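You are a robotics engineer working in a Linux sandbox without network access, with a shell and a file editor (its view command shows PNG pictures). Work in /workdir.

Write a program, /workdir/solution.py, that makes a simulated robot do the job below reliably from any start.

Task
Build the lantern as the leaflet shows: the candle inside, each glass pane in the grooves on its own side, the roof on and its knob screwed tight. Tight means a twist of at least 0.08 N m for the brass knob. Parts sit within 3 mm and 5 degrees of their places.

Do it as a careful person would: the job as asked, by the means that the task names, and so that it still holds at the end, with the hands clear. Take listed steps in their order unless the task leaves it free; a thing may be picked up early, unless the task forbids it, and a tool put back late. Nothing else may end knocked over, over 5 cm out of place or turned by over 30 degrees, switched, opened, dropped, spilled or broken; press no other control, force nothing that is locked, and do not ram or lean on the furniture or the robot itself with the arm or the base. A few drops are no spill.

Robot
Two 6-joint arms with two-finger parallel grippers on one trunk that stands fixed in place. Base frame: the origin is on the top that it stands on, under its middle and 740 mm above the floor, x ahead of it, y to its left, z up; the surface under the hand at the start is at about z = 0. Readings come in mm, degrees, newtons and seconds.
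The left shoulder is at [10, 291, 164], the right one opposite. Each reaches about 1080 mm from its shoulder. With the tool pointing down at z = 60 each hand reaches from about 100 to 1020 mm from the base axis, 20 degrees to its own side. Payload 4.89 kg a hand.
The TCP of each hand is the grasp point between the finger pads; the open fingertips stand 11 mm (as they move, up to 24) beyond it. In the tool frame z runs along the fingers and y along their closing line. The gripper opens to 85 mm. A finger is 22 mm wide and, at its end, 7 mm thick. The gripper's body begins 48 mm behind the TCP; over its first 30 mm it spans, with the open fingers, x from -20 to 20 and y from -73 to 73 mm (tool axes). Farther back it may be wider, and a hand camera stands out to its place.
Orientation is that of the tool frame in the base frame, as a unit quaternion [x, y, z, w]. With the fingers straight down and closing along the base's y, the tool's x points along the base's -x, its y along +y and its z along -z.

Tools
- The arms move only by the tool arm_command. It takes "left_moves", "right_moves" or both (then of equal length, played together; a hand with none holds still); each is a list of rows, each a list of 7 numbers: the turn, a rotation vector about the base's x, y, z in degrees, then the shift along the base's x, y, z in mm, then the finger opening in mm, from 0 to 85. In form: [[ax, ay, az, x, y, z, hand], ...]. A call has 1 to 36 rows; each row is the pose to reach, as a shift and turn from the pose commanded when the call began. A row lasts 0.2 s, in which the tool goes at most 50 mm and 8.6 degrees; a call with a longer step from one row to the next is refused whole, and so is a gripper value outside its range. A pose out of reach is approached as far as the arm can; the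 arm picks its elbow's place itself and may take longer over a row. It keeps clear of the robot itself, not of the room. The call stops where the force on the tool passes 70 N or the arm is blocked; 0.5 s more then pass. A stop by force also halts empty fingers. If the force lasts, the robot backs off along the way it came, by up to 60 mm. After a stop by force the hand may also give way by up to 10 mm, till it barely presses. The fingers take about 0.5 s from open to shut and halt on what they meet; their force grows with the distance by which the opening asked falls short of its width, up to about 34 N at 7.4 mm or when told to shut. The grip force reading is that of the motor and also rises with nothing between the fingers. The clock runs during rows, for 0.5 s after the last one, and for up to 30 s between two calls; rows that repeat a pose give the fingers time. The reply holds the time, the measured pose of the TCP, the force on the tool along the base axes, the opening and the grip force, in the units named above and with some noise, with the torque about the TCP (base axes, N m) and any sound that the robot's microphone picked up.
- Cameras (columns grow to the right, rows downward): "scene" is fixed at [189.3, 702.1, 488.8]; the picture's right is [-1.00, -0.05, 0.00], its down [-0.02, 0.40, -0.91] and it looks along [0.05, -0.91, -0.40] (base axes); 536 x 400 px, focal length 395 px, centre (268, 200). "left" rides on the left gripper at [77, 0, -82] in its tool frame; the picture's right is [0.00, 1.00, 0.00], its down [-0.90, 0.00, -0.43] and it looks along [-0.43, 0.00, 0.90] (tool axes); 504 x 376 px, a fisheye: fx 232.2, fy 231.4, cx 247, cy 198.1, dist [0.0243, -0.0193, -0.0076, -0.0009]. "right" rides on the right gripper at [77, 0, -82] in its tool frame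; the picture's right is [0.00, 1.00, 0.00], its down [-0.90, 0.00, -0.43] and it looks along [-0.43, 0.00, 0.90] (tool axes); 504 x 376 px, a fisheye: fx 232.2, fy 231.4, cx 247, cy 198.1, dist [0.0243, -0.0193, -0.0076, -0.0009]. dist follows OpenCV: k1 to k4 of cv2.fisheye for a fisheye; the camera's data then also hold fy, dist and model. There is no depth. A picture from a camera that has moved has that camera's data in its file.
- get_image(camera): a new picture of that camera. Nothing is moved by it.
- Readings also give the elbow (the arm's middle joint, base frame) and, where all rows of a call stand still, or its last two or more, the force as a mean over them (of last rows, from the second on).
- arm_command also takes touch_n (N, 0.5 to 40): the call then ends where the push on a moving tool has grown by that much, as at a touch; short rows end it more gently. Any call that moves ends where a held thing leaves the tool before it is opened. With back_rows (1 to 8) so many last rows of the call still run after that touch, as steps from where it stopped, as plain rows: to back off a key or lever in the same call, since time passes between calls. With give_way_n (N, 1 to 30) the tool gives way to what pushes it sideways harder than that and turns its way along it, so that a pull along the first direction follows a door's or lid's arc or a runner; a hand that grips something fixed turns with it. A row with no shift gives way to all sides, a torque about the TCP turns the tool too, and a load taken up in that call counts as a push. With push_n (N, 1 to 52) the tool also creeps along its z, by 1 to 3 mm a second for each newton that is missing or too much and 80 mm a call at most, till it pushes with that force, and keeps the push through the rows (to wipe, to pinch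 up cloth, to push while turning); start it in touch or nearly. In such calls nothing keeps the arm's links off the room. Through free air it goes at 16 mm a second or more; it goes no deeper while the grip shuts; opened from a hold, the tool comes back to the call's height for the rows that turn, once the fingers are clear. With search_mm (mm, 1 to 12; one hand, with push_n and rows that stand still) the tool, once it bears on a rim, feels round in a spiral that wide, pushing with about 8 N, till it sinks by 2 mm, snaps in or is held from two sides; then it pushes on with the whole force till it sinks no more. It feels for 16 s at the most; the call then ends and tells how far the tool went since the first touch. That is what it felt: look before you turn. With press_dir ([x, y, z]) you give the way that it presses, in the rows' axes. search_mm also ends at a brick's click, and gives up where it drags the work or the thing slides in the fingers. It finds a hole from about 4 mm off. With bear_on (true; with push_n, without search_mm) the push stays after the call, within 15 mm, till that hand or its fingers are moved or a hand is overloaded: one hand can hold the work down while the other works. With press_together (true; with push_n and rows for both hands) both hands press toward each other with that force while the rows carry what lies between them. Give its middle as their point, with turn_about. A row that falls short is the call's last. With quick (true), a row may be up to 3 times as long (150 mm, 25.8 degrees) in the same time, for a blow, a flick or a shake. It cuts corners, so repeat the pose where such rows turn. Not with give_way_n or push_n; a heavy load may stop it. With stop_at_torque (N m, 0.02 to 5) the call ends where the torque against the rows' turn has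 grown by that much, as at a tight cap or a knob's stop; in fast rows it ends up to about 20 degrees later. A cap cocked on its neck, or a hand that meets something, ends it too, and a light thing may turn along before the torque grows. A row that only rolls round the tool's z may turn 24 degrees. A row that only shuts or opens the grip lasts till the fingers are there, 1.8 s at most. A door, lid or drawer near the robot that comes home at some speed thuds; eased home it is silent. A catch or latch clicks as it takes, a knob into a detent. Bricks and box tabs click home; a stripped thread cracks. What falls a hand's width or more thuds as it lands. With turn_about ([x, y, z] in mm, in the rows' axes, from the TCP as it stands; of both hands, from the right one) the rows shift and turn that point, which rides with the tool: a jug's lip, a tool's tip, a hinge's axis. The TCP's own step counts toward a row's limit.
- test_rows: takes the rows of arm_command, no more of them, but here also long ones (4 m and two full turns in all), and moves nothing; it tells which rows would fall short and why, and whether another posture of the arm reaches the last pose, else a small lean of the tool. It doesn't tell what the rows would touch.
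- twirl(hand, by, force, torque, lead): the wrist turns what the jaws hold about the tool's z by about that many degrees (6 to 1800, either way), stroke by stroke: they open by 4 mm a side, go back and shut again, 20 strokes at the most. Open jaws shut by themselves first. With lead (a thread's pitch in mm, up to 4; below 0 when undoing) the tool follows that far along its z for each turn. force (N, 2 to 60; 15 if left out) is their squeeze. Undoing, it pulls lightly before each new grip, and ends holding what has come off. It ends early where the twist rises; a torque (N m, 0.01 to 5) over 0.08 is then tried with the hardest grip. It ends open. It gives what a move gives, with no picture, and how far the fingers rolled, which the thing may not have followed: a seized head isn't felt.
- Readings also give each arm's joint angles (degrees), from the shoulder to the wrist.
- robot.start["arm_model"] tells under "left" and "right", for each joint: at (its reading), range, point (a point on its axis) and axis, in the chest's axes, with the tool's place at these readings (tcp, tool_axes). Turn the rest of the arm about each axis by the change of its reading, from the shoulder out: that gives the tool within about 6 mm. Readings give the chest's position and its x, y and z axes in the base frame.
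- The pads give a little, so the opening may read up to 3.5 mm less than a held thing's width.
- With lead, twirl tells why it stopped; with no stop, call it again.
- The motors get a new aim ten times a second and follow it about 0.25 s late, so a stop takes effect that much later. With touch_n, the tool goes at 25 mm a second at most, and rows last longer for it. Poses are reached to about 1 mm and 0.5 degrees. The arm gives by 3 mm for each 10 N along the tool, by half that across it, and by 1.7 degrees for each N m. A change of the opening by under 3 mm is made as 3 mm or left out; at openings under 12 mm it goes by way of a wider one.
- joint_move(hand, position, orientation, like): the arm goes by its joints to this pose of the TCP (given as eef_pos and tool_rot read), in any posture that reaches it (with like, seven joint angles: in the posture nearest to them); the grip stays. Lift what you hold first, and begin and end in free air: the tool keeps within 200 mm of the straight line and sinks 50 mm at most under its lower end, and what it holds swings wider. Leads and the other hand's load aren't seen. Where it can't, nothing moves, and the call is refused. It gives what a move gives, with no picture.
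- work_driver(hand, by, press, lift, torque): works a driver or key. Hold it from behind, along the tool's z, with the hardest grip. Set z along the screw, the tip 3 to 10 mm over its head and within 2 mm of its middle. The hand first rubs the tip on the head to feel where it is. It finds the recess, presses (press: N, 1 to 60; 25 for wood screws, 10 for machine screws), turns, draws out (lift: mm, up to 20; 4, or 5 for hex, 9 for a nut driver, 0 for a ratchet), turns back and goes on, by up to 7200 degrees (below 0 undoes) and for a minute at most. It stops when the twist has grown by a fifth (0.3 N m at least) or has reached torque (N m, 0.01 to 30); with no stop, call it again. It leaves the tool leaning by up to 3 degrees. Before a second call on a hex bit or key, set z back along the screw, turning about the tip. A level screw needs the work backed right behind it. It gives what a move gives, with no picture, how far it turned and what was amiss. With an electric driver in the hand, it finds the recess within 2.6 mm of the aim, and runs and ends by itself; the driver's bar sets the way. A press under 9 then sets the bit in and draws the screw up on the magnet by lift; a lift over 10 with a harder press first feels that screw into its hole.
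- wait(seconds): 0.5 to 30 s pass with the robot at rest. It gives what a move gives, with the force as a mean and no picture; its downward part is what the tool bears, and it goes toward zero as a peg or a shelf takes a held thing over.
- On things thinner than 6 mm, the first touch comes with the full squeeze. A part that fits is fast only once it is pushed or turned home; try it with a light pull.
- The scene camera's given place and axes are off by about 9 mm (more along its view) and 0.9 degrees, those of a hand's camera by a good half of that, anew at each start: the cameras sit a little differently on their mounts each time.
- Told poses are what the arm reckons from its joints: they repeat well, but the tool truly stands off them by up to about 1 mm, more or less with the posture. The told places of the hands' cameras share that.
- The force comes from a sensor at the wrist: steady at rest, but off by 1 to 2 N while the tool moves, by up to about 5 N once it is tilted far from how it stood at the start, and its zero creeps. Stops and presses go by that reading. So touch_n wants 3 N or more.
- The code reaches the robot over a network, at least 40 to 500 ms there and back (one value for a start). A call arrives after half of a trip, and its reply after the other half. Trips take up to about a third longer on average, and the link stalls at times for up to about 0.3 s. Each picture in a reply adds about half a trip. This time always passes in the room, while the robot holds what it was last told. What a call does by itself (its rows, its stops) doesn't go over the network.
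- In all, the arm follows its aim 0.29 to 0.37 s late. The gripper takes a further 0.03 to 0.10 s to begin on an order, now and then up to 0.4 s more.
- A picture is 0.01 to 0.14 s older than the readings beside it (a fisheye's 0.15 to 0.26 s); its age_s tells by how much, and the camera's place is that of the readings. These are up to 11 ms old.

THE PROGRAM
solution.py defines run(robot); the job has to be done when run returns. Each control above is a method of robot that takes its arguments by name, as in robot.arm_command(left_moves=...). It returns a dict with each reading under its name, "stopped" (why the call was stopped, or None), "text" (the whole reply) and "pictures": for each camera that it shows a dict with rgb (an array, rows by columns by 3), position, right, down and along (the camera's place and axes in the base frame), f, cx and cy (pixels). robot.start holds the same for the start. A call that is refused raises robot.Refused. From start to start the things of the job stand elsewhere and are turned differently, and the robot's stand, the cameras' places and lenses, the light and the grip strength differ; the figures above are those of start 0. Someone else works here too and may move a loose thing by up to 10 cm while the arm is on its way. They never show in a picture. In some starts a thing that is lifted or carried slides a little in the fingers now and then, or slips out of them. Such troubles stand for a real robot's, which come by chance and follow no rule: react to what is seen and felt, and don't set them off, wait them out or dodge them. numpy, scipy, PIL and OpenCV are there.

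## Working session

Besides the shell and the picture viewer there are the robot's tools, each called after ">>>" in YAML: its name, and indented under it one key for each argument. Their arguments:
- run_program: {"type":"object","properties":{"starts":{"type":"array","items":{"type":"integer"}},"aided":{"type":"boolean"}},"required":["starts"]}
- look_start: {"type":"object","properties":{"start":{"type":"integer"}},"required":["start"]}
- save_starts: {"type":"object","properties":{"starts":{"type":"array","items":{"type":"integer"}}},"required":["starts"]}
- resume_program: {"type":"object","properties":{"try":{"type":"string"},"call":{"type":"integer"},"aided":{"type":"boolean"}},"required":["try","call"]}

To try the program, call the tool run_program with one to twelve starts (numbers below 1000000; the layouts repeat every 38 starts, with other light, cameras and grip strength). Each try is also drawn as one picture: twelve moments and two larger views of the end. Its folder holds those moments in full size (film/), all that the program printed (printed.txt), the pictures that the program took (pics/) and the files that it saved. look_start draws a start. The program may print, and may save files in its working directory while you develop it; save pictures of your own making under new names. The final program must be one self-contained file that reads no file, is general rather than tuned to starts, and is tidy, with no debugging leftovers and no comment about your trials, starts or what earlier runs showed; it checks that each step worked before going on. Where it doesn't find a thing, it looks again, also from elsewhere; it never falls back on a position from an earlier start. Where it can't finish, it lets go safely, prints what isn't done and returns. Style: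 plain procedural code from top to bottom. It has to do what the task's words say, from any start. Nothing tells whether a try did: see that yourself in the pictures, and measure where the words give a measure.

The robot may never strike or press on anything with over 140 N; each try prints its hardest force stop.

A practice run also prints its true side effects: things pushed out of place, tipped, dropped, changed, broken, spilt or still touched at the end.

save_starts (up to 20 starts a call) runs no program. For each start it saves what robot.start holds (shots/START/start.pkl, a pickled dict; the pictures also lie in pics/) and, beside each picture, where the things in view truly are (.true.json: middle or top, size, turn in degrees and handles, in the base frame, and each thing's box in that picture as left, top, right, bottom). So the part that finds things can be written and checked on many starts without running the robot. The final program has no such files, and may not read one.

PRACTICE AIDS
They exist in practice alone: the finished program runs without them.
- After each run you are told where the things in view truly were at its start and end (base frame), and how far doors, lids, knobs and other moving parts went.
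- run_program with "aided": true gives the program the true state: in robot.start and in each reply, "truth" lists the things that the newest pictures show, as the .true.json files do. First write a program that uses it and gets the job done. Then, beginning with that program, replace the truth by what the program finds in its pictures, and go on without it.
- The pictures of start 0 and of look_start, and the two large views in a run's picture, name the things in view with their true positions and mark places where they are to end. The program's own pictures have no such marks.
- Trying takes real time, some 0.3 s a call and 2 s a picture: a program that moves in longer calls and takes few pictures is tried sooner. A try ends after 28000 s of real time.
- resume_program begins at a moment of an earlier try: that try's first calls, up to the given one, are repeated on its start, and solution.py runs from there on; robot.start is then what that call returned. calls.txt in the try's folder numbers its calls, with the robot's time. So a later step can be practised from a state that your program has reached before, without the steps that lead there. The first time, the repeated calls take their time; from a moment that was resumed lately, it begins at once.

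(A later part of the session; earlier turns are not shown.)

View /workdir/tmp/m0.png

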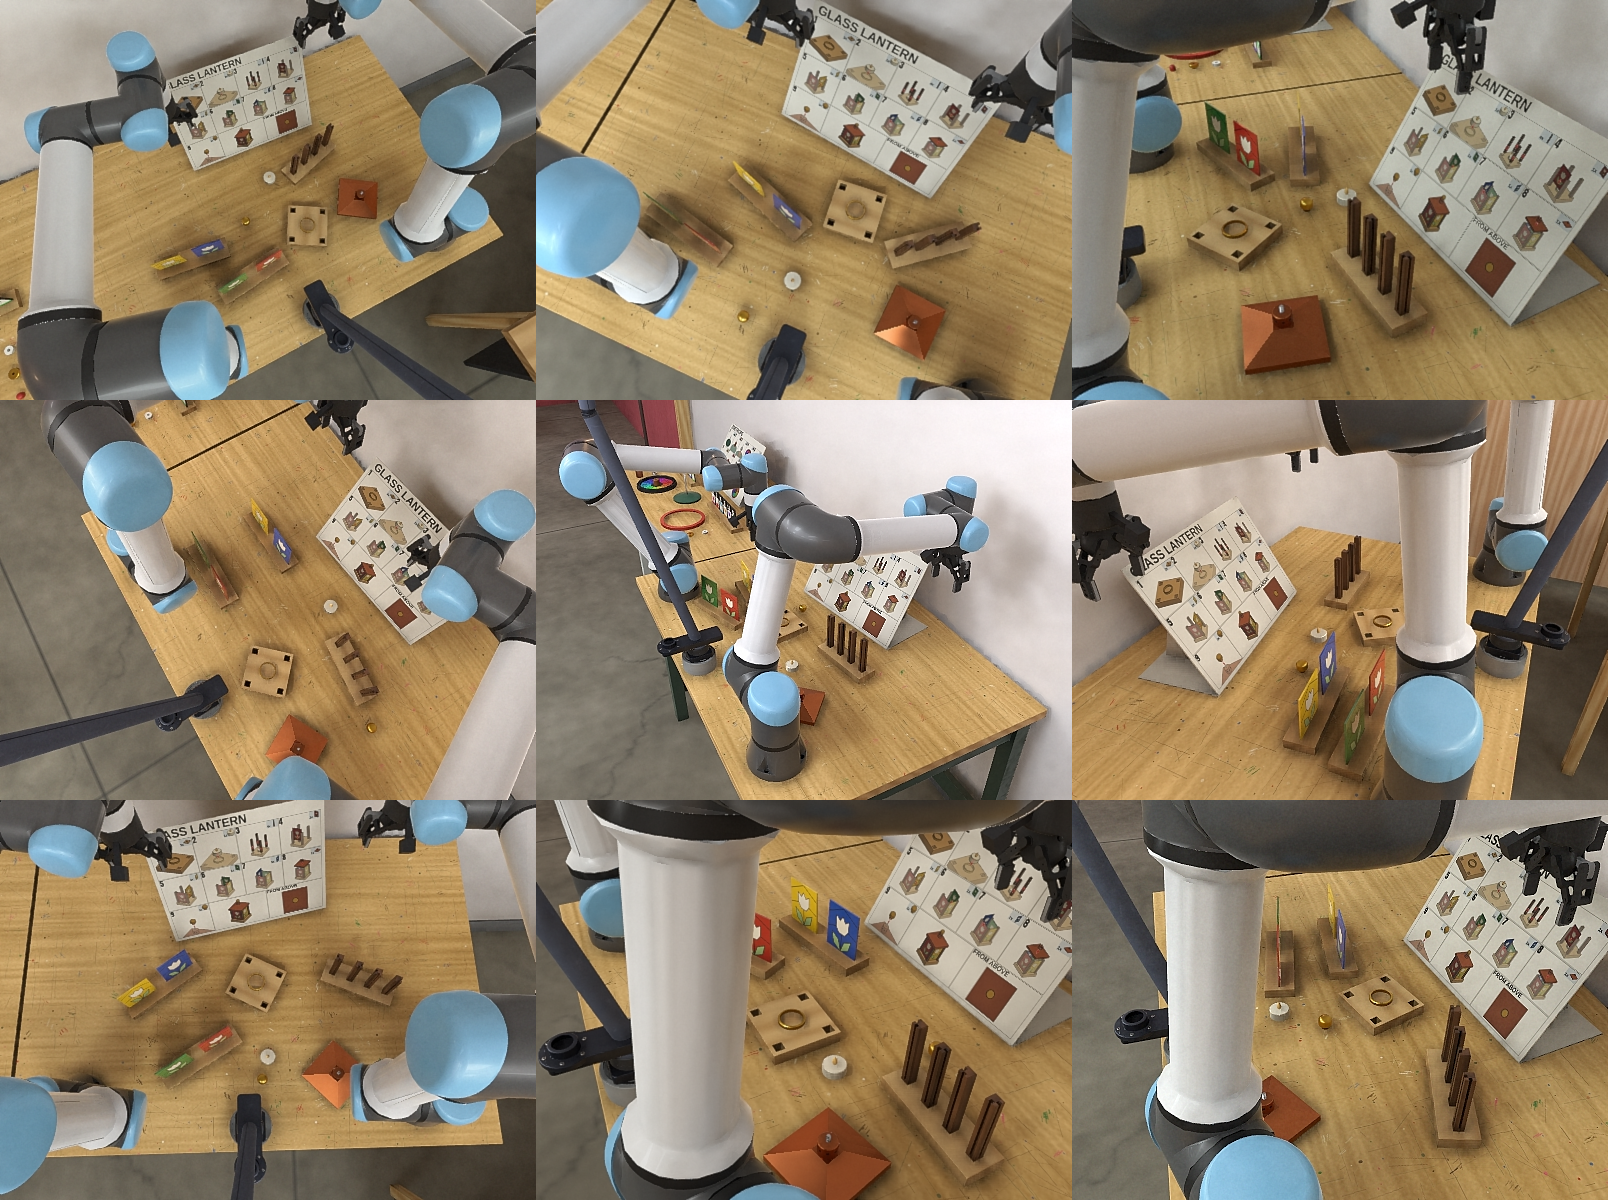

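View /workdir/tmp/m1.png

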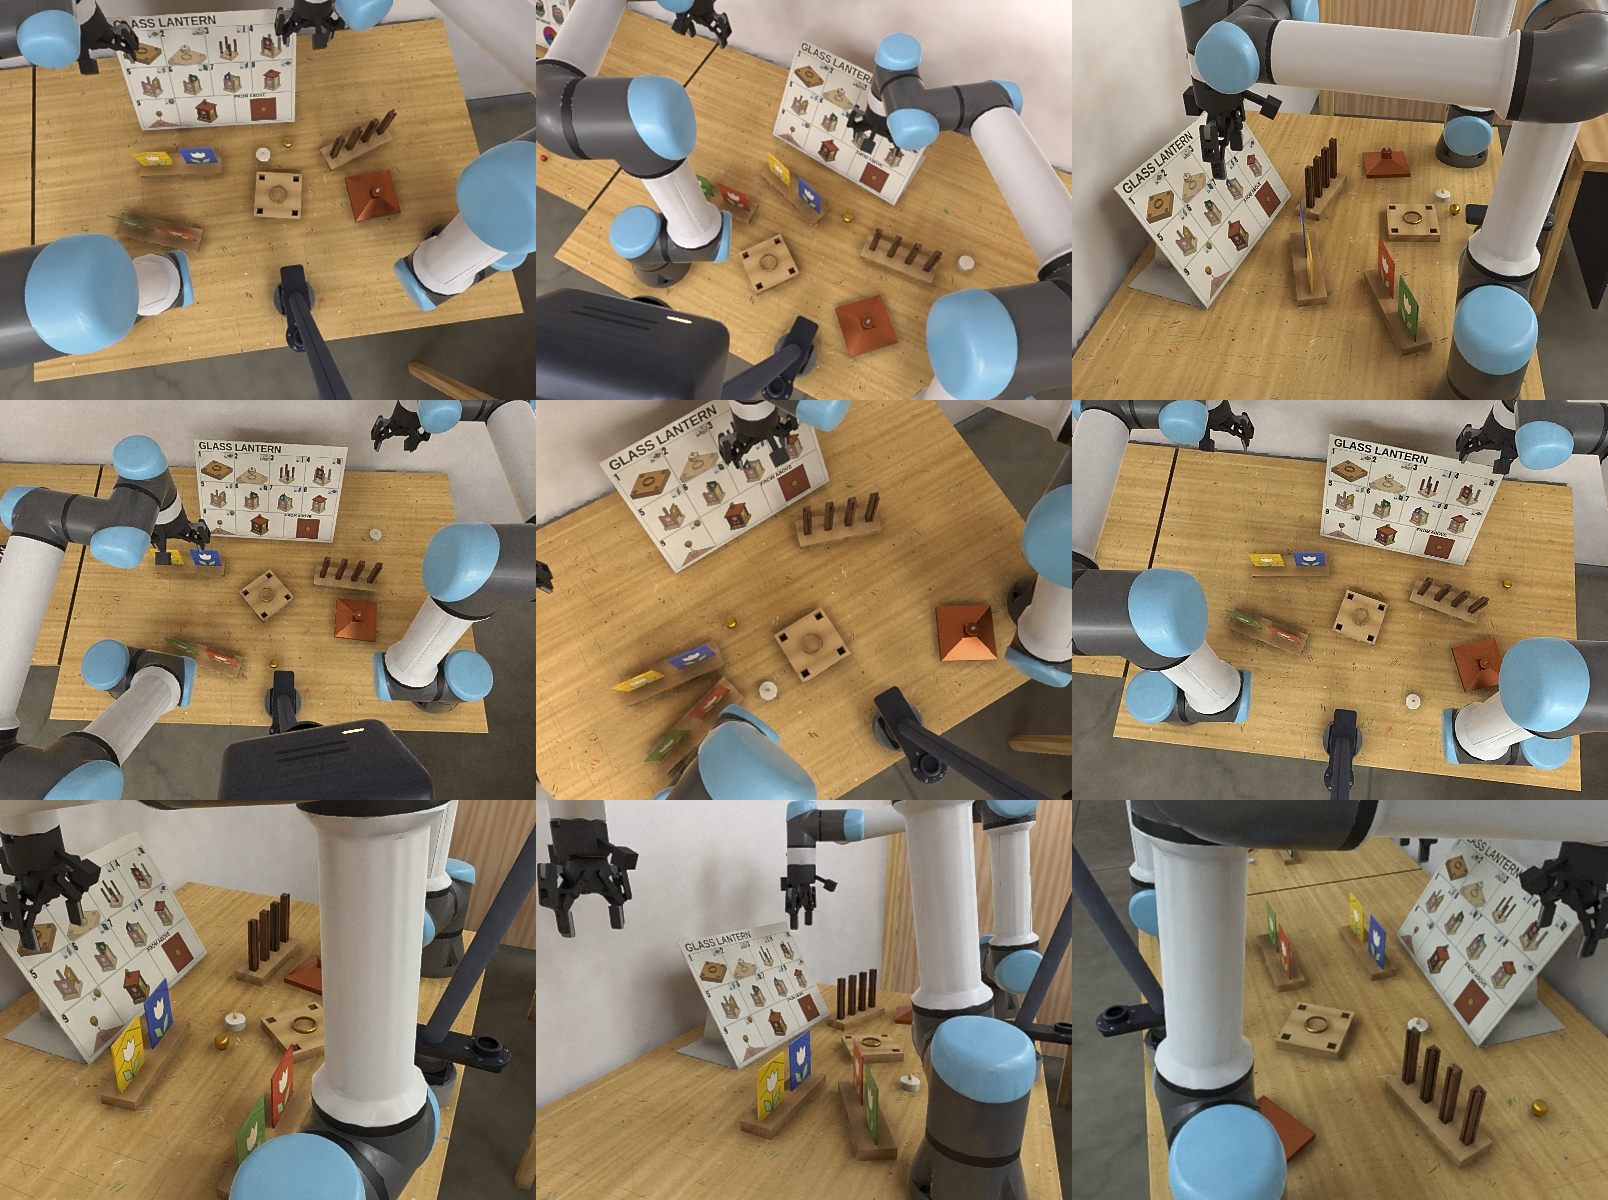

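>>> look_start:
  start: 14

```text
time_s: 0.0
left_eef_pos: [495.6, 470.2, 292.5]
left_tool_rot: [0.0, 1.0, 0.0, 0.0]
left_wrist_force: [0.0, 0.0, 0.0]
left_ft_torque: [0.0, 0.0, 0.0]
left_finger_gap: 85.2
left_gripper_force: 0.1
left_joint angles: [-24.4, -9.7, 0.0, 106.8, 97.1, 90.0, -24.4]
left_elbow: [-2.1, 384.1, 582.9]
right_eef_pos: [561.3, -9.7, 252.3]
right_tool_rot: [0.0, 1.0, 0.001, 0.001]
right_wrist_force: [0.0, 0.0, 0.0]
right_ft_torque: [0.0, 0.0, 0.0]
right_finger_gap: 85.2
right_gripper_force: 0.1
right_joint angles: [27.4, 20.3, 0.0, 79.8, 100.2, 90.0, 27.4]
right_elbow: [187.1, -346.1, 563.1]
chest position: [0.0, 0.1, 164.1]
chest axes: [[1.0, -0.0002, 0.0], [0.0002, 1.0, 0.0], [0.0, 0.0, 1.0]]
pictures: runs/003_start14/pics/000_scene.png, runs/003_start14/pics/000_right.png, runs/003_start14/pics/000_left.png
```

```bash
cd /workdir; python3 -c "
from PIL import Image
for g in range(1):
  W=Image.new('RGB',(536*4,400*5))
  for i in range(19):
    s=19+i
    W.paste(Image.open(f'shots/{s}/pics/000_scene.png'),((i%4)*536,(i//4)*400))
  W.save(f'tmp/m2.png')
"; ls
```

```text
dev
pics
runs
shots
start0
tmp
```

View /workdir/tmp/m2.png

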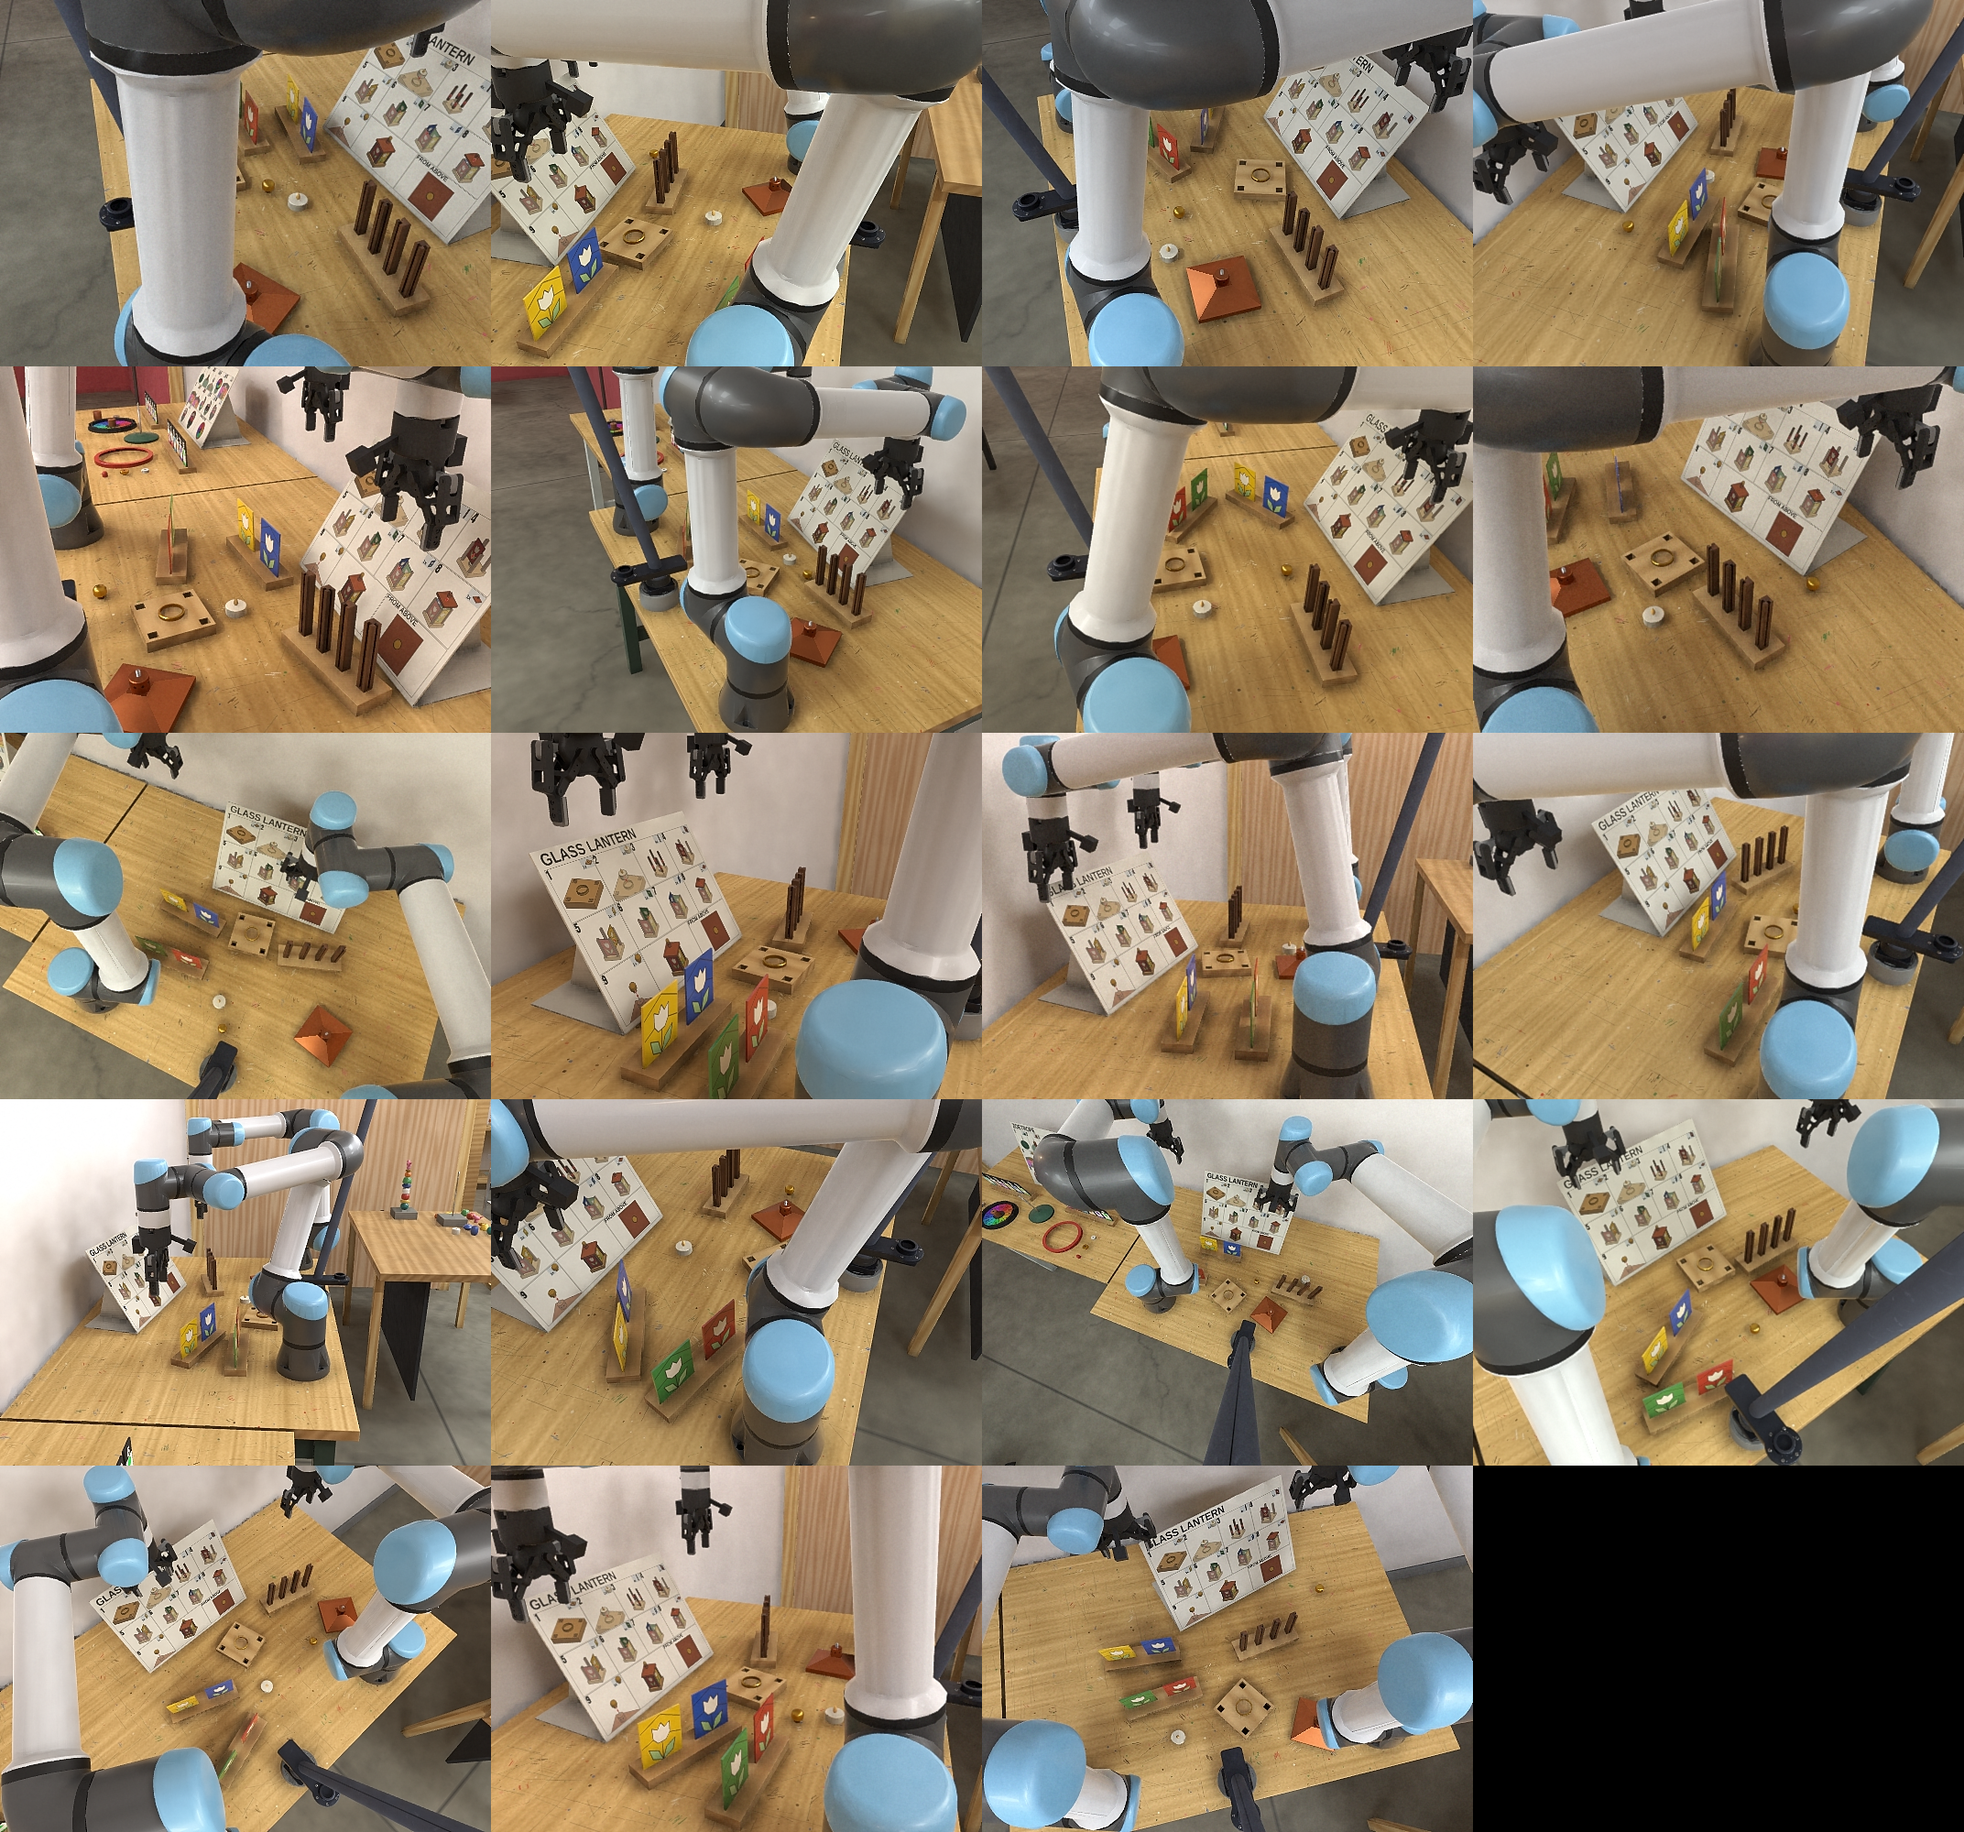

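View /workdir/runs/003_start14/pics/000_scene.png

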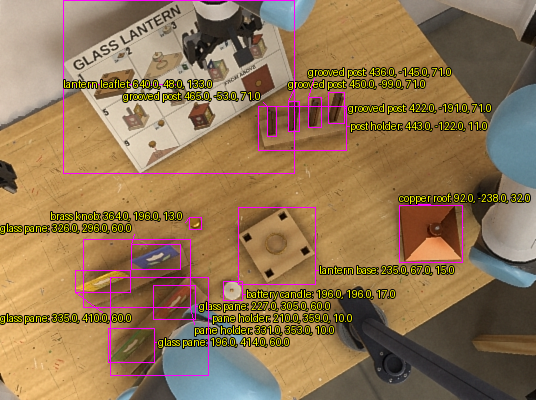

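```bash
cd /workdir; ls -R runs; python3 -c "
import pickle,numpy as np
for s in range(38):
    d=pickle.load(open(f'shots/{s}/start.pkl','rb'))
    p=d['pictures']
    print(s,d['left_eef_pos'],d['right_eef_pos'],d['arm_model']['left']['point'][0],d['chest position'], 'L',p['left']['f'],p['left']['cx'],p['left']['cy'],p['left']['rgb'].shape,p['left'].get('model'),'R',p['right']['f'],p['right']['rgb'].shape,p['right'].get('model'), np.round(p['left']['position']-d['left_eef_pos']),np.round(p['left']['along'],2),np.round(p['right']['position']-d['right_eef_pos']),np.round(p['right']['along'],2))
"
```

```text
runs:
003_start14

runs/003_start14:
pics

runs/003_start14/pics:
000_left.json
000_left.png
000_right.json
000_right.png
000_scene.json
000_scene.png
0 [607.5, 65.0, 268.0] [511.1, -339.4, 345.5] [60.0, 420.0, 0.0] [-0.0, -0.1, 163.9] L 232.2 247.0 198.1 (376, 504, 3) fisheye R 232.2 (376, 504, 3) fisheye [-77.   1.  82.] [ 0.43  0.   -0.9 ] [-77.  -0.  82.] [ 0.43  0.   -0.9 ]
1 [537.3, 160.6, 291.2] [650.3, -311.9, 261.6] [60.0, 420.0, 0.0] [0.0, 0.0, 164.0] L 232.2 247.0 198.1 (376, 504, 3) fisheye R 232.2 (376, 504, 3) fisheye [-77.  -0.  82.] [ 0.43 -0.   -0.9 ] [-77.   0.  82.] [ 0.43  0.   -0.9 ]
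2 [579.9, 257.9, 255.9] [530.0, -183.1, 350.0] [60.0, 420.0, 0.0] [0.1, 0.0, 164.0] L 232.2 247.0 198.1 (376, 504, 3) fisheye R 232.2 (376, 504, 3) fisheye [-77.  -0.  82.] [ 0.43 -0.   -0.9 ] [-75.   0.  78.] [ 0.43  0.   -0.9 ]
3 [562.9, 411.6, 345.5] [560.9, -8.3, 304.5] [60.0, 420.0, 0.0] [-0.0, -0.0, 164.0] L 232.2 247.0 198.1 (376, 504, 3) fisheye R 232.2 (376, 504, 3) fisheye [-76.  -0.  82.] [ 0.43  0.   -0.9 ] [-78.  -0.  82.] [ 0.43  0.   -0.9 ]
4 [603.1, 340.7, 296.5] [557.6, -61.3, 299.7] [60.0, 420.0, 0.0] [-0.1, 0.1, 164.0] L 232.2 247.0 198.1 (376, 504, 3) fisheye R 232.2 (376, 504, 3) fisheye [-77.   1.  82.] [ 0.43 -0.   -0.9 ] [-77.  -1.  81.] [ 0.43  0.   -0.9 ]
5 [305.2, 240.5, 222.2] [653.6, -282.1, 271.7] [60.0, 420.0, 0.0] [0.0, -0.2, 164.0] L 232.2 247.0 198.1 (376, 504, 3) fisheye R 232.2 (376, 504, 3) fisheye [-78.   0.  82.] [ 0.43 -0.   -0.9 ] [-76.   0.  82.] [ 0.43  0.   -0.9 ]
6 [610.0, 395.6, 268.9] [542.6, -142.8, 343.8] [60.0, 420.0, 0.0] [-0.1, -0.1, 163.8] L 232.2 247.0 198.1 (376, 504, 3) fisheye R 232.2 (376, 504, 3) fisheye [-77.   0.  82.] [ 0.43  0.   -0.9 ] [-76.  -1.  82.] [ 0.43 -0.   -0.9 ]
7 [523.6, 203.0, 312.8] [597.8, -316.7, 264.2] [60.0, 420.0, 0.0] [0.0, 0.0, 163.9] L 232.2 247.0 198.1 (376, 504, 3) fisheye R 232.2 (376, 504, 3) fisheye [-76.   0.  82.] [ 0.43 -0.   -0.9 ] [-77.  -0.  82.] [ 0.43 -0.   -0.9 ]
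8 [503.7, 247.5, 256.0] [546.4, -127.6, 261.9] [60.0, 420.0, 0.0] [0.0, 0.0, 164.0] L 232.2 247.0 198.1 (376, 504, 3) fisheye R 232.2 (376, 504, 3) fisheye [-77.   0.  82.] [ 0.43 -0.   -0.9 ] [-77.   0.  82.] [ 0.43  0.   -0.9 ]
9 [628.5, 414.3, 349.4] [549.3, -110.8, 292.0] [60.0, 420.0, 0.0] [0.0, 0.0, 164.1] L 232.2 247.0 198.1 (376, 504, 3) fisheye R 232.2 (376, 504, 3) fisheye [-77.   1.  82.] [ 0.43 -0.   -0.9 ] [-76.  -0.  82.] [ 0.43  0.   -0.9 ]
10 [528.8, 323.0, 285.1] [552.0, -99.6, 245.8] [60.0, 420.0, 0.0] [0.1, -0.2, 164.1] L 232.2 247.0 198.1 (376, 504, 3) fisheye R 232.2 (376, 504, 3) fisheye [-76.   0.  82.] [ 0.43  0.   -0.9 ] [-77.  -0.  82.] [ 0.43  0.   -0.9 ]
11 [567.9, 530.3, 278.6] [474.2, 23.4, 252.5] [60.0, 420.0, 0.0] [0.1, -0.2, 164.1] L 232.2 247.0 198.1 (376, 504, 3) fisheye R 232.2 (376, 504, 3) fisheye [-77.   1.  82.] [ 0.43 -0.   -0.9 ] [-77.  -0.  82.] [ 0.43 -0.   -0.9 ]
12 [505.3, 243.8, 348.6] [524.2, -308.5, 267.2] [60.0, 420.0, 0.0] [0.1, 0.0, 164.1] L 232.2 247.0 198.1 (376, 504, 3) fisheye R 232.2 (376, 504, 3) fisheye [-77.   0.  82.] [ 0.43 -0.   -0.9 ] [-76.   0.  82.] [ 0.43 -0.   -0.9 ]
13 [302.5, 243.7, 344.0] [653.6, -281.9, 271.6] [60.0, 420.0, 0.0] [-0.1, 0.2, 164.0] L 232.2 247.0 198.1 (376, 504, 3) fisheye R 232.2 (376, 504, 3) fisheye [-77.   0.  82.] [ 0.43 -0.   -0.9 ] [-76.  -0.  82.] [ 0.43 -0.   -0.9 ]
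14 [495.6, 470.2, 292.5] [561.3, -9.7, 252.3] [60.0, 420.0, 0.0] [0.0, 0.1, 164.1] L 232.2 247.0 198.1 (376, 504, 3) fisheye R 232.2 (376, 504, 3) fisheye [-77.  -0.  82.] [ 0.43 -0.   -0.9 ] [-77.   1.  82.] [ 0.43  0.   -0.9 ]
15 [658.3, 350.4, 260.3] [634.4, -241.3, 321.7] [60.0, 420.0, 0.0] [0.0, 0.1, 164.1] L 232.2 247.0 198.1 (376, 504, 3) fisheye R 232.2 (376, 504, 3) fisheye [-77.   1.  82.] [ 0.43 -0.   -0.9 ] [-76.  -0.  82.] [ 0.43 -0.   -0.9 ]
16 [536.7, 163.4, 253.3] [567.0, -405.8, 327.1] [60.0, 420.0, 0.0] [0.1, -0.0, 163.9] L 232.2 247.0 198.1 (376, 504, 3) fisheye R 232.2 (376, 504, 3) fisheye [-77.  -0.  82.] [ 0.43 -0.   -0.9 ] [-76.   0.  82.] [ 0.43 -0.   -0.9 ]
17 [633.8, 466.1, 335.8] [548.1, -118.1, 274.5] [60.0, 420.0, 0.0] [-0.1, 0.1, 164.1] L 232.2 247.0 198.1 (376, 504, 3) fisheye R 232.2 (376, 504, 3) fisheye [-76.   1.  82.] [ 0.43 -0.   -0.9 ] [-77.  -1.  82.] [ 0.43  0.   -0.9 ]
18 [536.5, 164.1, 261.8] [595.0, -236.3, 273.9] [60.0, 420.0, 0.0] [-0.0, 0.0, 164.0] L 232.2 247.0 198.1 (376, 504, 3) fisheye R 232.2 (376, 504, 3) fisheye [-76.   0.  82.] [ 0.43 -0.   -0.9 ] [-77.  -1.  82.] [ 0.43  0.   -0.9 ]
19 [407.6, 480.5, 311.3] [388.5, 5.9, 342.1] [60.0, 420.0, 0.0] [-0.1, 0.0, 164.0] L 232.2 247.0 198.1 (376, 504, 3) fisheye R 232.2 (376, 504, 3) fisheye [-77.   0.  82.] [ 0.43  0.   -0.9 ] [-77.  -0.  82.] [ 0.43  0.   -0.9 ]
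20 [416.8, 226.5, 302.5] [653.4, -281.8, 271.7] [60.0, 420.0, 0.0] [0.0, 0.1, 164.2] L 232.2 247.0 198.1 (376, 504, 3) fisheye R 232.2 (376, 504, 3) fisheye [-77.  -0.  82.] [ 0.43 -0.   -0.9 ] [-78.   0.  82.] [ 0.43 -0.   -0.9 ]
21 [622.2, 312.8, 332.0] [615.1, -217.7, 331.7] [60.0, 420.0, 0.0] [-0.1, 0.1, 164.0] L 232.2 247.0 198.1 (376, 504, 3) fisheye R 232.2 (376, 504, 3) fisheye [-77.   1.  82.] [ 0.43  0.   -0.9 ] [-77.  -0.  82.] [ 0.43  0.   -0.9 ]
22 [558.5, 395.8, 251.9] [556.4, -72.9, 270.9] [60.0, 420.0, 0.0] [0.0, 0.0, 163.9] L 232.2 247.0 198.1 (376, 504, 3) fisheye R 232.2 (376, 504, 3) fisheye [-77.  -0.  82.] [ 0.43  0.   -0.9 ] [-77.   0.  82.] [ 0.43  0.   -0.9 ]
23 [600.6, 225.1, 252.0] [513.9, -224.4, 244.4] [60.0, 420.0, 0.0] [-0.0, 0.1, 164.0] L 232.2 247.0 198.1 (376, 504, 3) fisheye R 232.2 (376, 504, 3) fisheye [-77.  -0.  82.] [ 0.43 -0.   -0.9 ] [-76.   0.  82.] [ 0.43 -0.   -0.9 ]
24 [559.5, 276.8, 267.7] [513.6, -225.0, 283.4] [60.0, 420.0, 0.0] [-0.1, -0.0, 164.1] L 232.2 247.0 198.1 (376, 504, 3) fisheye R 232.2 (376, 504, 3) fisheye [-78.  -0.  82.] [ 0.43  0.   -0.9 ] [-76.   0.  82.] [ 0.43 -0.   -0.9 ]
25 [573.3, 429.6, 246.9] [603.7, -87.3, 257.9] [60.0, 420.0, 0.0] [0.1, -0.1, 164.0] L 232.2 247.0 198.1 (376, 504, 3) fisheye R 232.2 (376, 504, 3) fisheye [-77.   0.  82.] [ 0.43  0.   -0.9 ] [-76.  -0.  82.] [ 0.43  0.   -0.9 ]
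26 [534.6, 276.5, 275.5] [611.4, -246.0, 295.8] [60.0, 420.0, 0.0] [-0.1, -0.1, 163.9] L 232.2 247.0 198.1 (376, 504, 3) fisheye R 232.2 (376, 504, 3) fisheye [-76.   0.  82.] [ 0.43 -0.   -0.9 ] [-78.  -0.  82.] [ 0.43  0.   -0.9 ]
27 [634.9, 476.9, 309.5] [473.9, -26.6, 297.1] [60.0, 420.0, 0.0] [-0.1, -0.0, 164.0] L 232.2 247.0 198.1 (376, 504, 3) fisheye R 232.2 (376, 504, 3) fisheye [-75.   0.  78.] [ 0.43 -0.   -0.9 ] [-77.  -0.  82.] [ 0.43  0.   -0.9 ]
28 [494.6, 264.9, 329.7] [588.8, -244.4, 294.5] [60.0, 420.0, 0.0] [-0.2, 0.1, 163.9] L 232.2 247.0 198.1 (376, 504, 3) fisheye R 232.2 (376, 504, 3) fisheye [-76.   0.  82.] [ 0.43  0.   -0.9 ] [-77.  -0.  82.] [ 0.43 -0.   -0.9 ]
29 [619.9, 210.6, 261.1] [592.0, -255.4, 279.4] [60.0, 420.0, 0.0] [0.0, -0.0, 164.0] L 232.2 247.0 198.1 (376, 504, 3) fisheye R 232.2 (376, 504, 3) fisheye [-77.  -1.  82.] [ 0.43  0.   -0.9 ] [-77.   0.  82.] [ 0.43  0.   -0.9 ]
30 [586.9, 374.0, 271.3] [580.7, -229.4, 277.5] [60.0, 420.0, 0.0] [-0.1, -0.1, 164.0] L 232.2 247.0 198.1 (376, 504, 3) fisheye R 232.2 (376, 504, 3) fisheye [-77.  -0.  82.] [ 0.43 -0.   -0.9 ] [-77.   1.  82.] [ 0.43 -0.   -0.9 ]
31 [422.5, 518.1, 280.9] [387.8, 15.7, 338.2] [60.0, 420.0, 0.0] [-0.0, 0.1, 164.2] L 232.2 247.0 198.1 (376, 504, 3) fisheye R 232.2 (376, 504, 3) fisheye [-78.   0.  82.] [ 0.43 -0.   -0.9 ] [-76.   0.  82.] [ 0.43 -0.   -0.9 ]
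32 [441.2, 400.4, 286.8] [552.5, -95.5, 298.4] [60.0, 420.0, 0.0] [0.1, 0.1, 164.1] L 232.2 247.0 198.1 (376, 504, 3) fisheye R 232.2 (376, 504, 3) fisheye [-77.   0.  82.] [ 0.43  0.   -0.9 ] [-76.  -0.  82.] [ 0.43  0.   -0.9 ]
33 [584.5, 541.8, 293.8] [472.5, 47.1, 266.0] [60.0, 420.0, 0.0] [-0.1, 0.2, 164.0] L 232.2 247.0 198.1 (376, 504, 3) fisheye R 232.2 (376, 504, 3) fisheye [-77.  -0.  82.] [ 0.43  0.   -0.9 ] [-77.   0.  81.] [ 0.43  0.   -0.9 ]
34 [560.2, 27.8, 309.4] [420.6, -511.2, 288.1] [60.0, 420.0, 0.0] [0.0, -0.0, 163.8] L 232.2 247.0 198.1 (376, 504, 3) fisheye R 232.2 (376, 504, 3) fisheye [-77.   0.  82.] [ 0.43 -0.   -0.9 ] [-78.  -0.  82.] [ 0.43 -0.   -0.9 ]
35 [561.3, 3.0, 331.9] [550.1, -506.4, 243.8] [60.0, 420.0, 0.0] [0.1, 0.0, 163.9] L 232.2 247.0 198.1 (376, 504, 3) fisheye R 232.2 (376, 504, 3) fisheye [-78.   0.  82.] [ 0.43  0.   -0.9 ] [-76.   0.  82.] [ 0.43  0.   -0.9 ]
36 [599.7, 263.3, 281.4] [585.0, -293.7, 261.9] [60.0, 420.0, 0.0] [0.0, -0.0, 164.1] L 232.2 247.0 198.1 (376, 504, 3) fisheye R 232.2 (376, 504, 3) fisheye [-76.  -0.  81.] [ 0.43  0.   -0.9 ] [-77.  -0.  82.] [ 0.43  0.   -0.9 ]
37 [544.8, 133.9, 312.7] [551.2, -319.6, 344.6] [60.0, 420.0, 0.0] [0.1, 0.1, 163.8] L 232.2 247.0 198.1 (376, 504, 3) fisheye R 232.2 (376, 504, 3) fisheye [-77.   1.  82.] [ 0.43 -0.   -0.9 ] [-77.  -1.  82.] [ 0.43 -0.   -0.9 ]
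```

```bash
cd /workdir; cat > dev/base.py <<'EOF'
import numpy as np, pickle, json, time
from scipy.spatial.transform import Rotation as Rot
S = {}
DOWN = np.array([[-1., 0, 0], [0, 1, 0], [0, 0, -1]])
def rz(a): return Rot.from_euler('z', a, degrees=True).as_matrix()
def ry(a): return Rot.from_euler('y', a, degrees=True).as_matrix()
def rx(a): return Rot.from_euler('x', a, degrees=True).as_matrix()
def init(robot):
    S['robot'] = robot; S['last'] = robot.start; S['n'] = 0
    for h in ('left', 'right'):
        S[h] = dict(p=np.array(robot.start[h + '_eef_pos'], float), R=Rot.from_quat(robot.start[h + '_tool_rot']).as_matrix(), g=85.)
def meas(h):
    r = S['last']
    return np.array(r[h + '_eef_pos'], float), Rot.from_quat(r[h + '_tool_rot']).as_matrix()
def show(h, tag=''):
    r = S['last']; p, R = meas(h)
    print(tag, h, 't', r['time_s'], 'p', p, 'cmd', np.round(S[h]['p'], 1), 'F', r[h + '_wrist_force'], 'T', r[h + '_ft_torque'], 'gap', r[h + '_finger_gap'], r[h + '_gripper_force'], 'j', r[h + '_joint angles'], 'stop', r['stopped'])
def move(h, p=None, R=None, g=None, step=40., hold=0, rstep=8., **kw):
    s = S[h]
    p = s['p'] if p is None else np.array(p, float)
    R = s['R'] if R is None else R
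    g = s['g'] if g is None else g
    while True:
        rv = Rot.from_matrix(R @ s['R'].T).as_rotvec(degrees=True); d = p - s['p']
        n = max(1, int(np.ceil(max(np.linalg.norm(d) / step, np.linalg.norm(rv) / rstep))))
        m = min(n, 36 - hold)
        rows = [[*(rv * k / n), *(d * k / n), g] for k in range(1, m + 1)]
        if m == n: rows += [rows[-1]] * hold
        r = S['robot'].arm_command(**{h + '_moves': [[float(v) for v in row] for row in rows]}, **kw)
        S['last'] = r; s['g'] = g
        if r['stopped']:
            s['p'], s['R'] = meas(h); return r
        s['p'] = s['p'] + d * m / n; s['R'] = Rot.from_rotvec(rv * m / n, degrees=True).as_matrix() @ s['R']
        if m == n: return r
def snap(h, name):
    r = S['robot'].get_image(camera=h)
    pic = r['pictures'][h]
    pickle.dump(dict(pic=pic, reply={k: v for k, v in r.items() if k != 'pictures'}), open(name + '.pkl', 'wb'))
    return r
def cam_to(h, cp, R):
    return move(h, np.array(cp) - R @ np.array([77., 0, -82]), R, hold=2)
EOF
cat dev/base.py > solution.py; cat >> solution.py <<'EOF'
def run(robot):
    init(robot)
    T = robot.start['truth']
    print(json.dumps(T)[:600])
    L = [t for t in T if t['name'] == 'lantern leaflet'][0]
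    c = np.array(L['centre']); yaw = L['yaw'] + 90
    Z = rz(yaw)
    n = Z @ np.array([-0.81, 0, 0.59]); up = Z @ np.array([0.59, 0, 0.81]); left = Z @ np.array([0, 1., 0])
    r = move('left', S['left']['p'] + [0, 0, 90])
    print(r.keys(), r['pictures'].keys()); print(r['text'])
    move('left', [450, 400, 360]); show('left')
    h = 'right'
    R = Z @ ry(-28.5) @ DOWN
    move(h, [450, -100, 350], R); show(h)
    cam_to(h, c + n * 300 + up * 10, R); show(h); snap(h, 'leaf_all')
    for i, v in enumerate([85, 0, -60]):
        for j, u in enumerate([150, 50, -50, -150][::1 if i % 2 == 0 else -1]):
            cam_to(h, c + n * (160 if i<2 else 190) + up * v + left * u, R); show(h); snap(h, f'leaf_{i}_{u}')
EOF
```

```text
(no output)
```

>>> run_program:
  starts: [4]
  aided: true

```text
start 4: the program ran to its end; ended at 29 s after 29 calls; force stops 0; side effects: none; picture: runs/004_start4/film.png
truly, at the start (base frame, mm): lantern base middle [184.0, -25.0, 15.0], turned 136.0 degrees; grooved post middle [391.0, -66.0, 71.0], turned 83.0 degrees; grooved post middle [385.0, -114.0, 71.0], turned 173.0 degrees; grooved post middle [379.0, -162.0, 71.0], turned 83.0 degrees; grooved post middle [374.0, -209.0, 71.0], turned 173.0 degrees; battery candle middle [436.0, 36.0, 17.0], turned -73.0 degrees; glass pane middle [195.0, 245.0, 60.0], turned -91.0 degrees; glass pane middle [396.0, 362.0, 60.0], turned -89.0 degrees; glass pane middle [198.0, 359.0, 60.0], turned -91.0 degrees; glass pane middle [401.0, 248.0, 60.0], turned -89.0 degrees; copper roof middle [147.0, -232.0, 32.0], turned -154.0 degrees; brass knob middle [340.0, -294.0, 13.0], turned 127.0 degrees; lantern leaflet middle [641.0, 45.0, 133.0], turned -84.0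 degrees; post holder middle [382.0, -138.0, 11.0], turned -97.0 degrees; pane holder middle [399.0, 305.0, 10.0], turned -89.0 degrees
truly, at the end (base frame, mm): lantern base middle [184.0, -25.0, 15.0], turned 136.0 degrees; grooved post middle [391.0, -66.0, 71.0], turned 83.0 degrees; grooved post middle [385.0, -114.0, 71.0], turned 173.0 degrees; grooved post middle [379.0, -162.0, 71.0], turned 83.0 degrees; grooved post middle [374.0, -209.0, 71.0], turned 173.0 degrees; battery candle middle [436.0, 36.0, 17.0], turned -73.0 degrees; glass pane middle [195.0, 245.0, 60.0], turned -91.0 degrees; glass pane middle [396.0, 362.0, 60.0], turned -89.0 degrees; glass pane middle [198.0, 359.0, 60.0], turned -91.0 degrees; glass pane middle [401.0, 248.0, 60.0], turned -89.0 degrees; copper roof middle [147.0, -232.0, 32.0], turned -154.0 degrees; brass knob middle [340.0, -294.0, 13.0], turned 127.0 degrees; lantern leaflet middle [641.0, 45.0, 133.0], turned -84.0 degrees; post holder middle [382.0, -138.0, 11.0], turned -97.0 degrees; pane holder middle [399.0, 305.0, 10.0], turned -89.0 degrees; pane holder middle [195.0, 302.0, 10.0], turned -91.0 degrees
6, 0.02] gap 85.3 0.0 j [-17.2, -17.1, 0.0, 102.5, 85.6, 89.8, -17.2] stop None
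 right t 4.5 p [ 449.5 -100.3  350. ] cmd [ 450. -100.  350.] F [-0.3, -0.3, -0.6] T [0.08, -0.08, 0.06] gap 85.3 0.1 j [29.4, -11.7, 0.0, 110.8, 125.7, 101.2, 21.0] stop None
 right t 6.5 p [511.4  31.2 282.9] cmd [511.4  31.4 282.8] F [-0.2, -0.2, 0.1] T [0.06, -0.02, 0.07] gap 85.3 0.0 j [38.5, 10.2, 0.0, 98.9, 133.7, 104.9, 29.3] stop None
 right t 9.0 p [652.5 197.2 260.6] cmd [652.5 197.  260.9] F [-0.5, -0.3, -0.5] T [0.06, -0.12, 0.06] gap 85.3 0.0 j [41.7, 41.0, 0.0, 56.6, 121.4, 106.1, 32.2] stop None
 right t 10.8 p [663.2  97.5 260.5] cmd [663.   97.6 260.9] F [-0.7, -0.1, -0.4] T [0.04, -0.1, 0.04] gap 85.3 0.0 j [35.0, 31.2, 0.0, 73.2, 129.7, 103.4, 26.0] stop None
 right t 12.7 p [673.   -2.  261.2] cmd [673.4  -1.9 260.9] F [-0.4, 0.0, -0.3] T [0.02, -0.07, 0.05] gap 85.3 0.0 j [27.1, 23.3, 0.0, 85.4, 135.6, 99.9, 18.8] stop None
 right t 14.5 p [ 683.9 -100.9  261.6] cmd [ 683.9 -101.3  260.9] F [-0.9, 0.3, -0.1] T [-0.02, -0.11, 0.02] gap 85.3 0.1 j [18.1, 17.2, 0.0, 94.1, 139.3, 95.7, 10.6] stop None
 right t 16.4 p [ 634.3 -106.5  192.7] cmd [ 634.  -106.6  192.1] F [-0.5, -0.1, 0.1] T [0.05, -0.07, 0.06] gap 85.3 0.0 j [19.1, 15.8, 0.0, 107.3, 151.0, 96.2, 11.6] stop None
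 right t 18.2 p [623.8  -7.2 191.8] cmd [623.5  -7.1 192.1] F [-0.4, -0.2, -0.4] T [0.04, -0.1, 0.05] gap 85.3 0.1 j [28.9, 22.0, 0.0, 98.4, 146.9, 100.7, 20.4] stop None
 right t 20.1 p [612.7  92.3 192. ] cmd [613.1  92.3 192.1] F [-0.6, -0.2, -0.4] T [0.04, -0.11, 0.05] gap 85.3 0.0 j [37.2, 29.3, 0.0, 86.7, 140.9, 104.3, 28.0] stop None
 right t 22.0 p [602.7 191.3 192.2] cmd [602.6 191.8 192.1] F [-0.9, -0.7, -0.4] T [0.11, -0.15, 0.08] gap 85.3 0.0 j [44.0, 38.2, 0.0, 71.5, 132.8, 107.1, 34.5] stop None
 right t 23.6 p [542.9 185.2 161.2] cmd [543.3 185.6 161.2] F [-0.2, -0.2, -0.2] T [0.05, -0.04, 0.06] gap 85.3 0.1 j [47.1, 34.8, 0.0, 82.0, 139.1, 108.3, 37.5] stop None
 right t 25.5 p [553.7  86.1 161. ] cmd [553.7  86.1 161.2] F [-0.6, -0.2, -0.2] T [0.06, -0.09, 0.06] gap 85.3 0.1 j [40.1, 26.2, 0.0, 96.7, 147.1, 105.5, 30.7] stop None
 right t 27.4 p [563.5 -13.5 161.3] cmd [564.2 -13.4 161.2] F [-0.5, 0.0, -0.1] T [0.02, -0.07, 0.04] gap 85.3 0.0 j [31.4, 18.6, 0.0, 108.6, 153.3, 101.8, 22.7] stop None
 right t 29.3 p [ 574.8 -112.6  161.1] cmd [ 574.6 -112.8  161.2] F [-0.3, 0.0, -0.6] T [0.02, -0.08, 0.04] gap 85.3 0.0 j [20.8, 12.3, 0.0, 117.8, 157.7, 97.0, 13.1] stop None
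```

```bash
cd /workdir; ls runs/004_start4 runs/004_start4/pics | head -80; head -c 2500 runs/004_start4/printed.txt; cat runs/004_start4/calls.txt | head -5
```

```text
runs/004_start4:
calls.txt
film
film.png
leaf_0_-150.pkl
leaf_0_-50.pkl
leaf_0_150.pkl
leaf_0_50.pkl
leaf_1_-150.pkl
leaf_1_-50.pkl
leaf_1_150.pkl
leaf_1_50.pkl
leaf_2_-150.pkl
leaf_2_-50.pkl
leaf_2_150.pkl
leaf_2_50.pkl
leaf_all.pkl
pics
printed.txt
solution.py

runs/004_start4/pics:
000_left.json
000_left.png
000_right.json
000_right.png
000_scene.json
000_scene.png
006_right.json
006_right.png
008_right.json
008_right.png
010_right.json
010_right.png
013_right.json
013_right.png
015_right.json
015_right.png
017_right.json
017_right.png
020_right.json
020_right.png
022_right.json
022_right.png
024_right.json
024_right.png
027_right.json
027_right.png
029_right.json
029_right.png
031_right.json
031_right.png
034_right.json
034_right.png
[{"name": "lantern base", "centre": [184.0, -25.0, 15.0], "size": [120.0, 120.0, 29.0], "yaw": 136.0, "tilt": 0, "foot_top_z": [0.0, 29.0]}, {"name": "grooved post", "centre": [391.0, -66.0, 71.0], "size": [16.0, 16.0, 130.0], "yaw": 83.0, "tilt": 0, "foot_top_z": [6.0, 136.0]}, {"name": "grooved post", "centre": [385.0, -114.0, 71.0], "size": [16.0, 16.0, 130.0], "yaw": 173.0, "tilt": 0, "foot_top_z": [6.0, 136.0]}, {"name": "grooved post", "centre": [379.0, -162.0, 71.0], "size": [16.0, 16.0, 130.0], "yaw": 83.0, "tilt": 0, "foot_top_z": [6.0, 136.0]}, {"name": "grooved post", "centre": [374
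dict_keys(['stopped', 'text', 'time_s', 'left_eef_pos', 'left_tool_rot', 'left_wrist_force', 'left_ft_torque', 'left_finger_gap', 'left_gripper_force', 'left_joint angles', 'left_elbow', 'right_eef_pos', 'right_tool_rot', 'right_wrist_force', 'right_ft_torque', 'right_finger_gap', 'right_gripper_force', 'right_joint angles', 'right_elbow', "left joints allow a turn about the tool's z of", 'chest position', 'chest axes', 'truth', 'pictures']) dict_keys([])
time_s: 1.3
left_eef_pos: [602.9, 341.1, 386.8]
left_tool_rot: [0.0, 1.0, 0.0, 0.002]
left_wrist_force: [0.9, 0.0, -0.9]
left_ft_torque: [0.01, 0.12, -0.01]
left_finger_gap: 85.3
left_gripper_force: 0.1
left_joint angles: [-5.9, 5.6, 0.0, 78.3, 84.1, 90.0, -5.9]
left_elbow: [102.0, 416.9, 587.0]
right_eef_pos: [557.6, -61.3, 299.6]
right_tool_rot: [0.0, 1.0, 0.0, 0.0]
right_wrist_force: [-0.1, -0.1, 0.1]
right_ft_torque: [0.01, -0.01, -0.01]
right_finger_gap: 85.3
right_gripper_force: 0.2
right_joint angles: [23.1, 14.7, 0.0, 80.2, 95.0, 90.0, 23.2]
right_elbow: [156.1, -371.0, 575.0]
left joints allow a turn about the tool's z of: [170.0, -180.0]
chest position: [-0.1, 0.1, 164.0]
chest axes: [[1.0, 0.0, 0.0], [0.0, 1.0, 0.0], [0.0, 0.0, 1.0]]
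 left t 3.0 p [450.  400.  359.8] cmd [450. 400. 360.] F [0.3, 0.0, -0.5] T [0.01, 0.06, 0.02] gap 85.3 0.0 j [-17.2, -17.1, 0.0, 102.5, 85.6, 89.8, -17.2] stop None
 right t 4.5 p [ 449.5 -100.3  350. ] cmd [ 450. -100.  350.] F [-0.3, -0.3, -0.6] T [0.08, -0.08, 0.06] gap 85.3 0.1 j [29.4, -11.7, 0.0, 110.8, 125.7, 101.2, 21.0] stop None
 right t 6.5 p [511.4  31.2 282.9] cmd [511.4  31.4 282.8] F [-0.2, -0.2, 0.1] T [0.06, -0.02, 0.07] gap 85.3 0.0 j [38.5, 10.2, 0.0, 98.9, 133.7, 104.9, 29.3] stop None
 right t 9.0 p [652.5 197.2 260.6] cmd [652.5 197.  260.9] F [-0.5, -0.3, -0.5] T [0.06, -0.12, 0.06] gap 85.3 0.0 j [41.7, 41.0, 0.0, 56.6, 121.4, 106.1, 32.2] stop None
 1 1.3 s arm_command
2 3.0 s arm_command
3 4.5 s arm_command
4 6.5 s arm_command
5 6.6 s get_image
```

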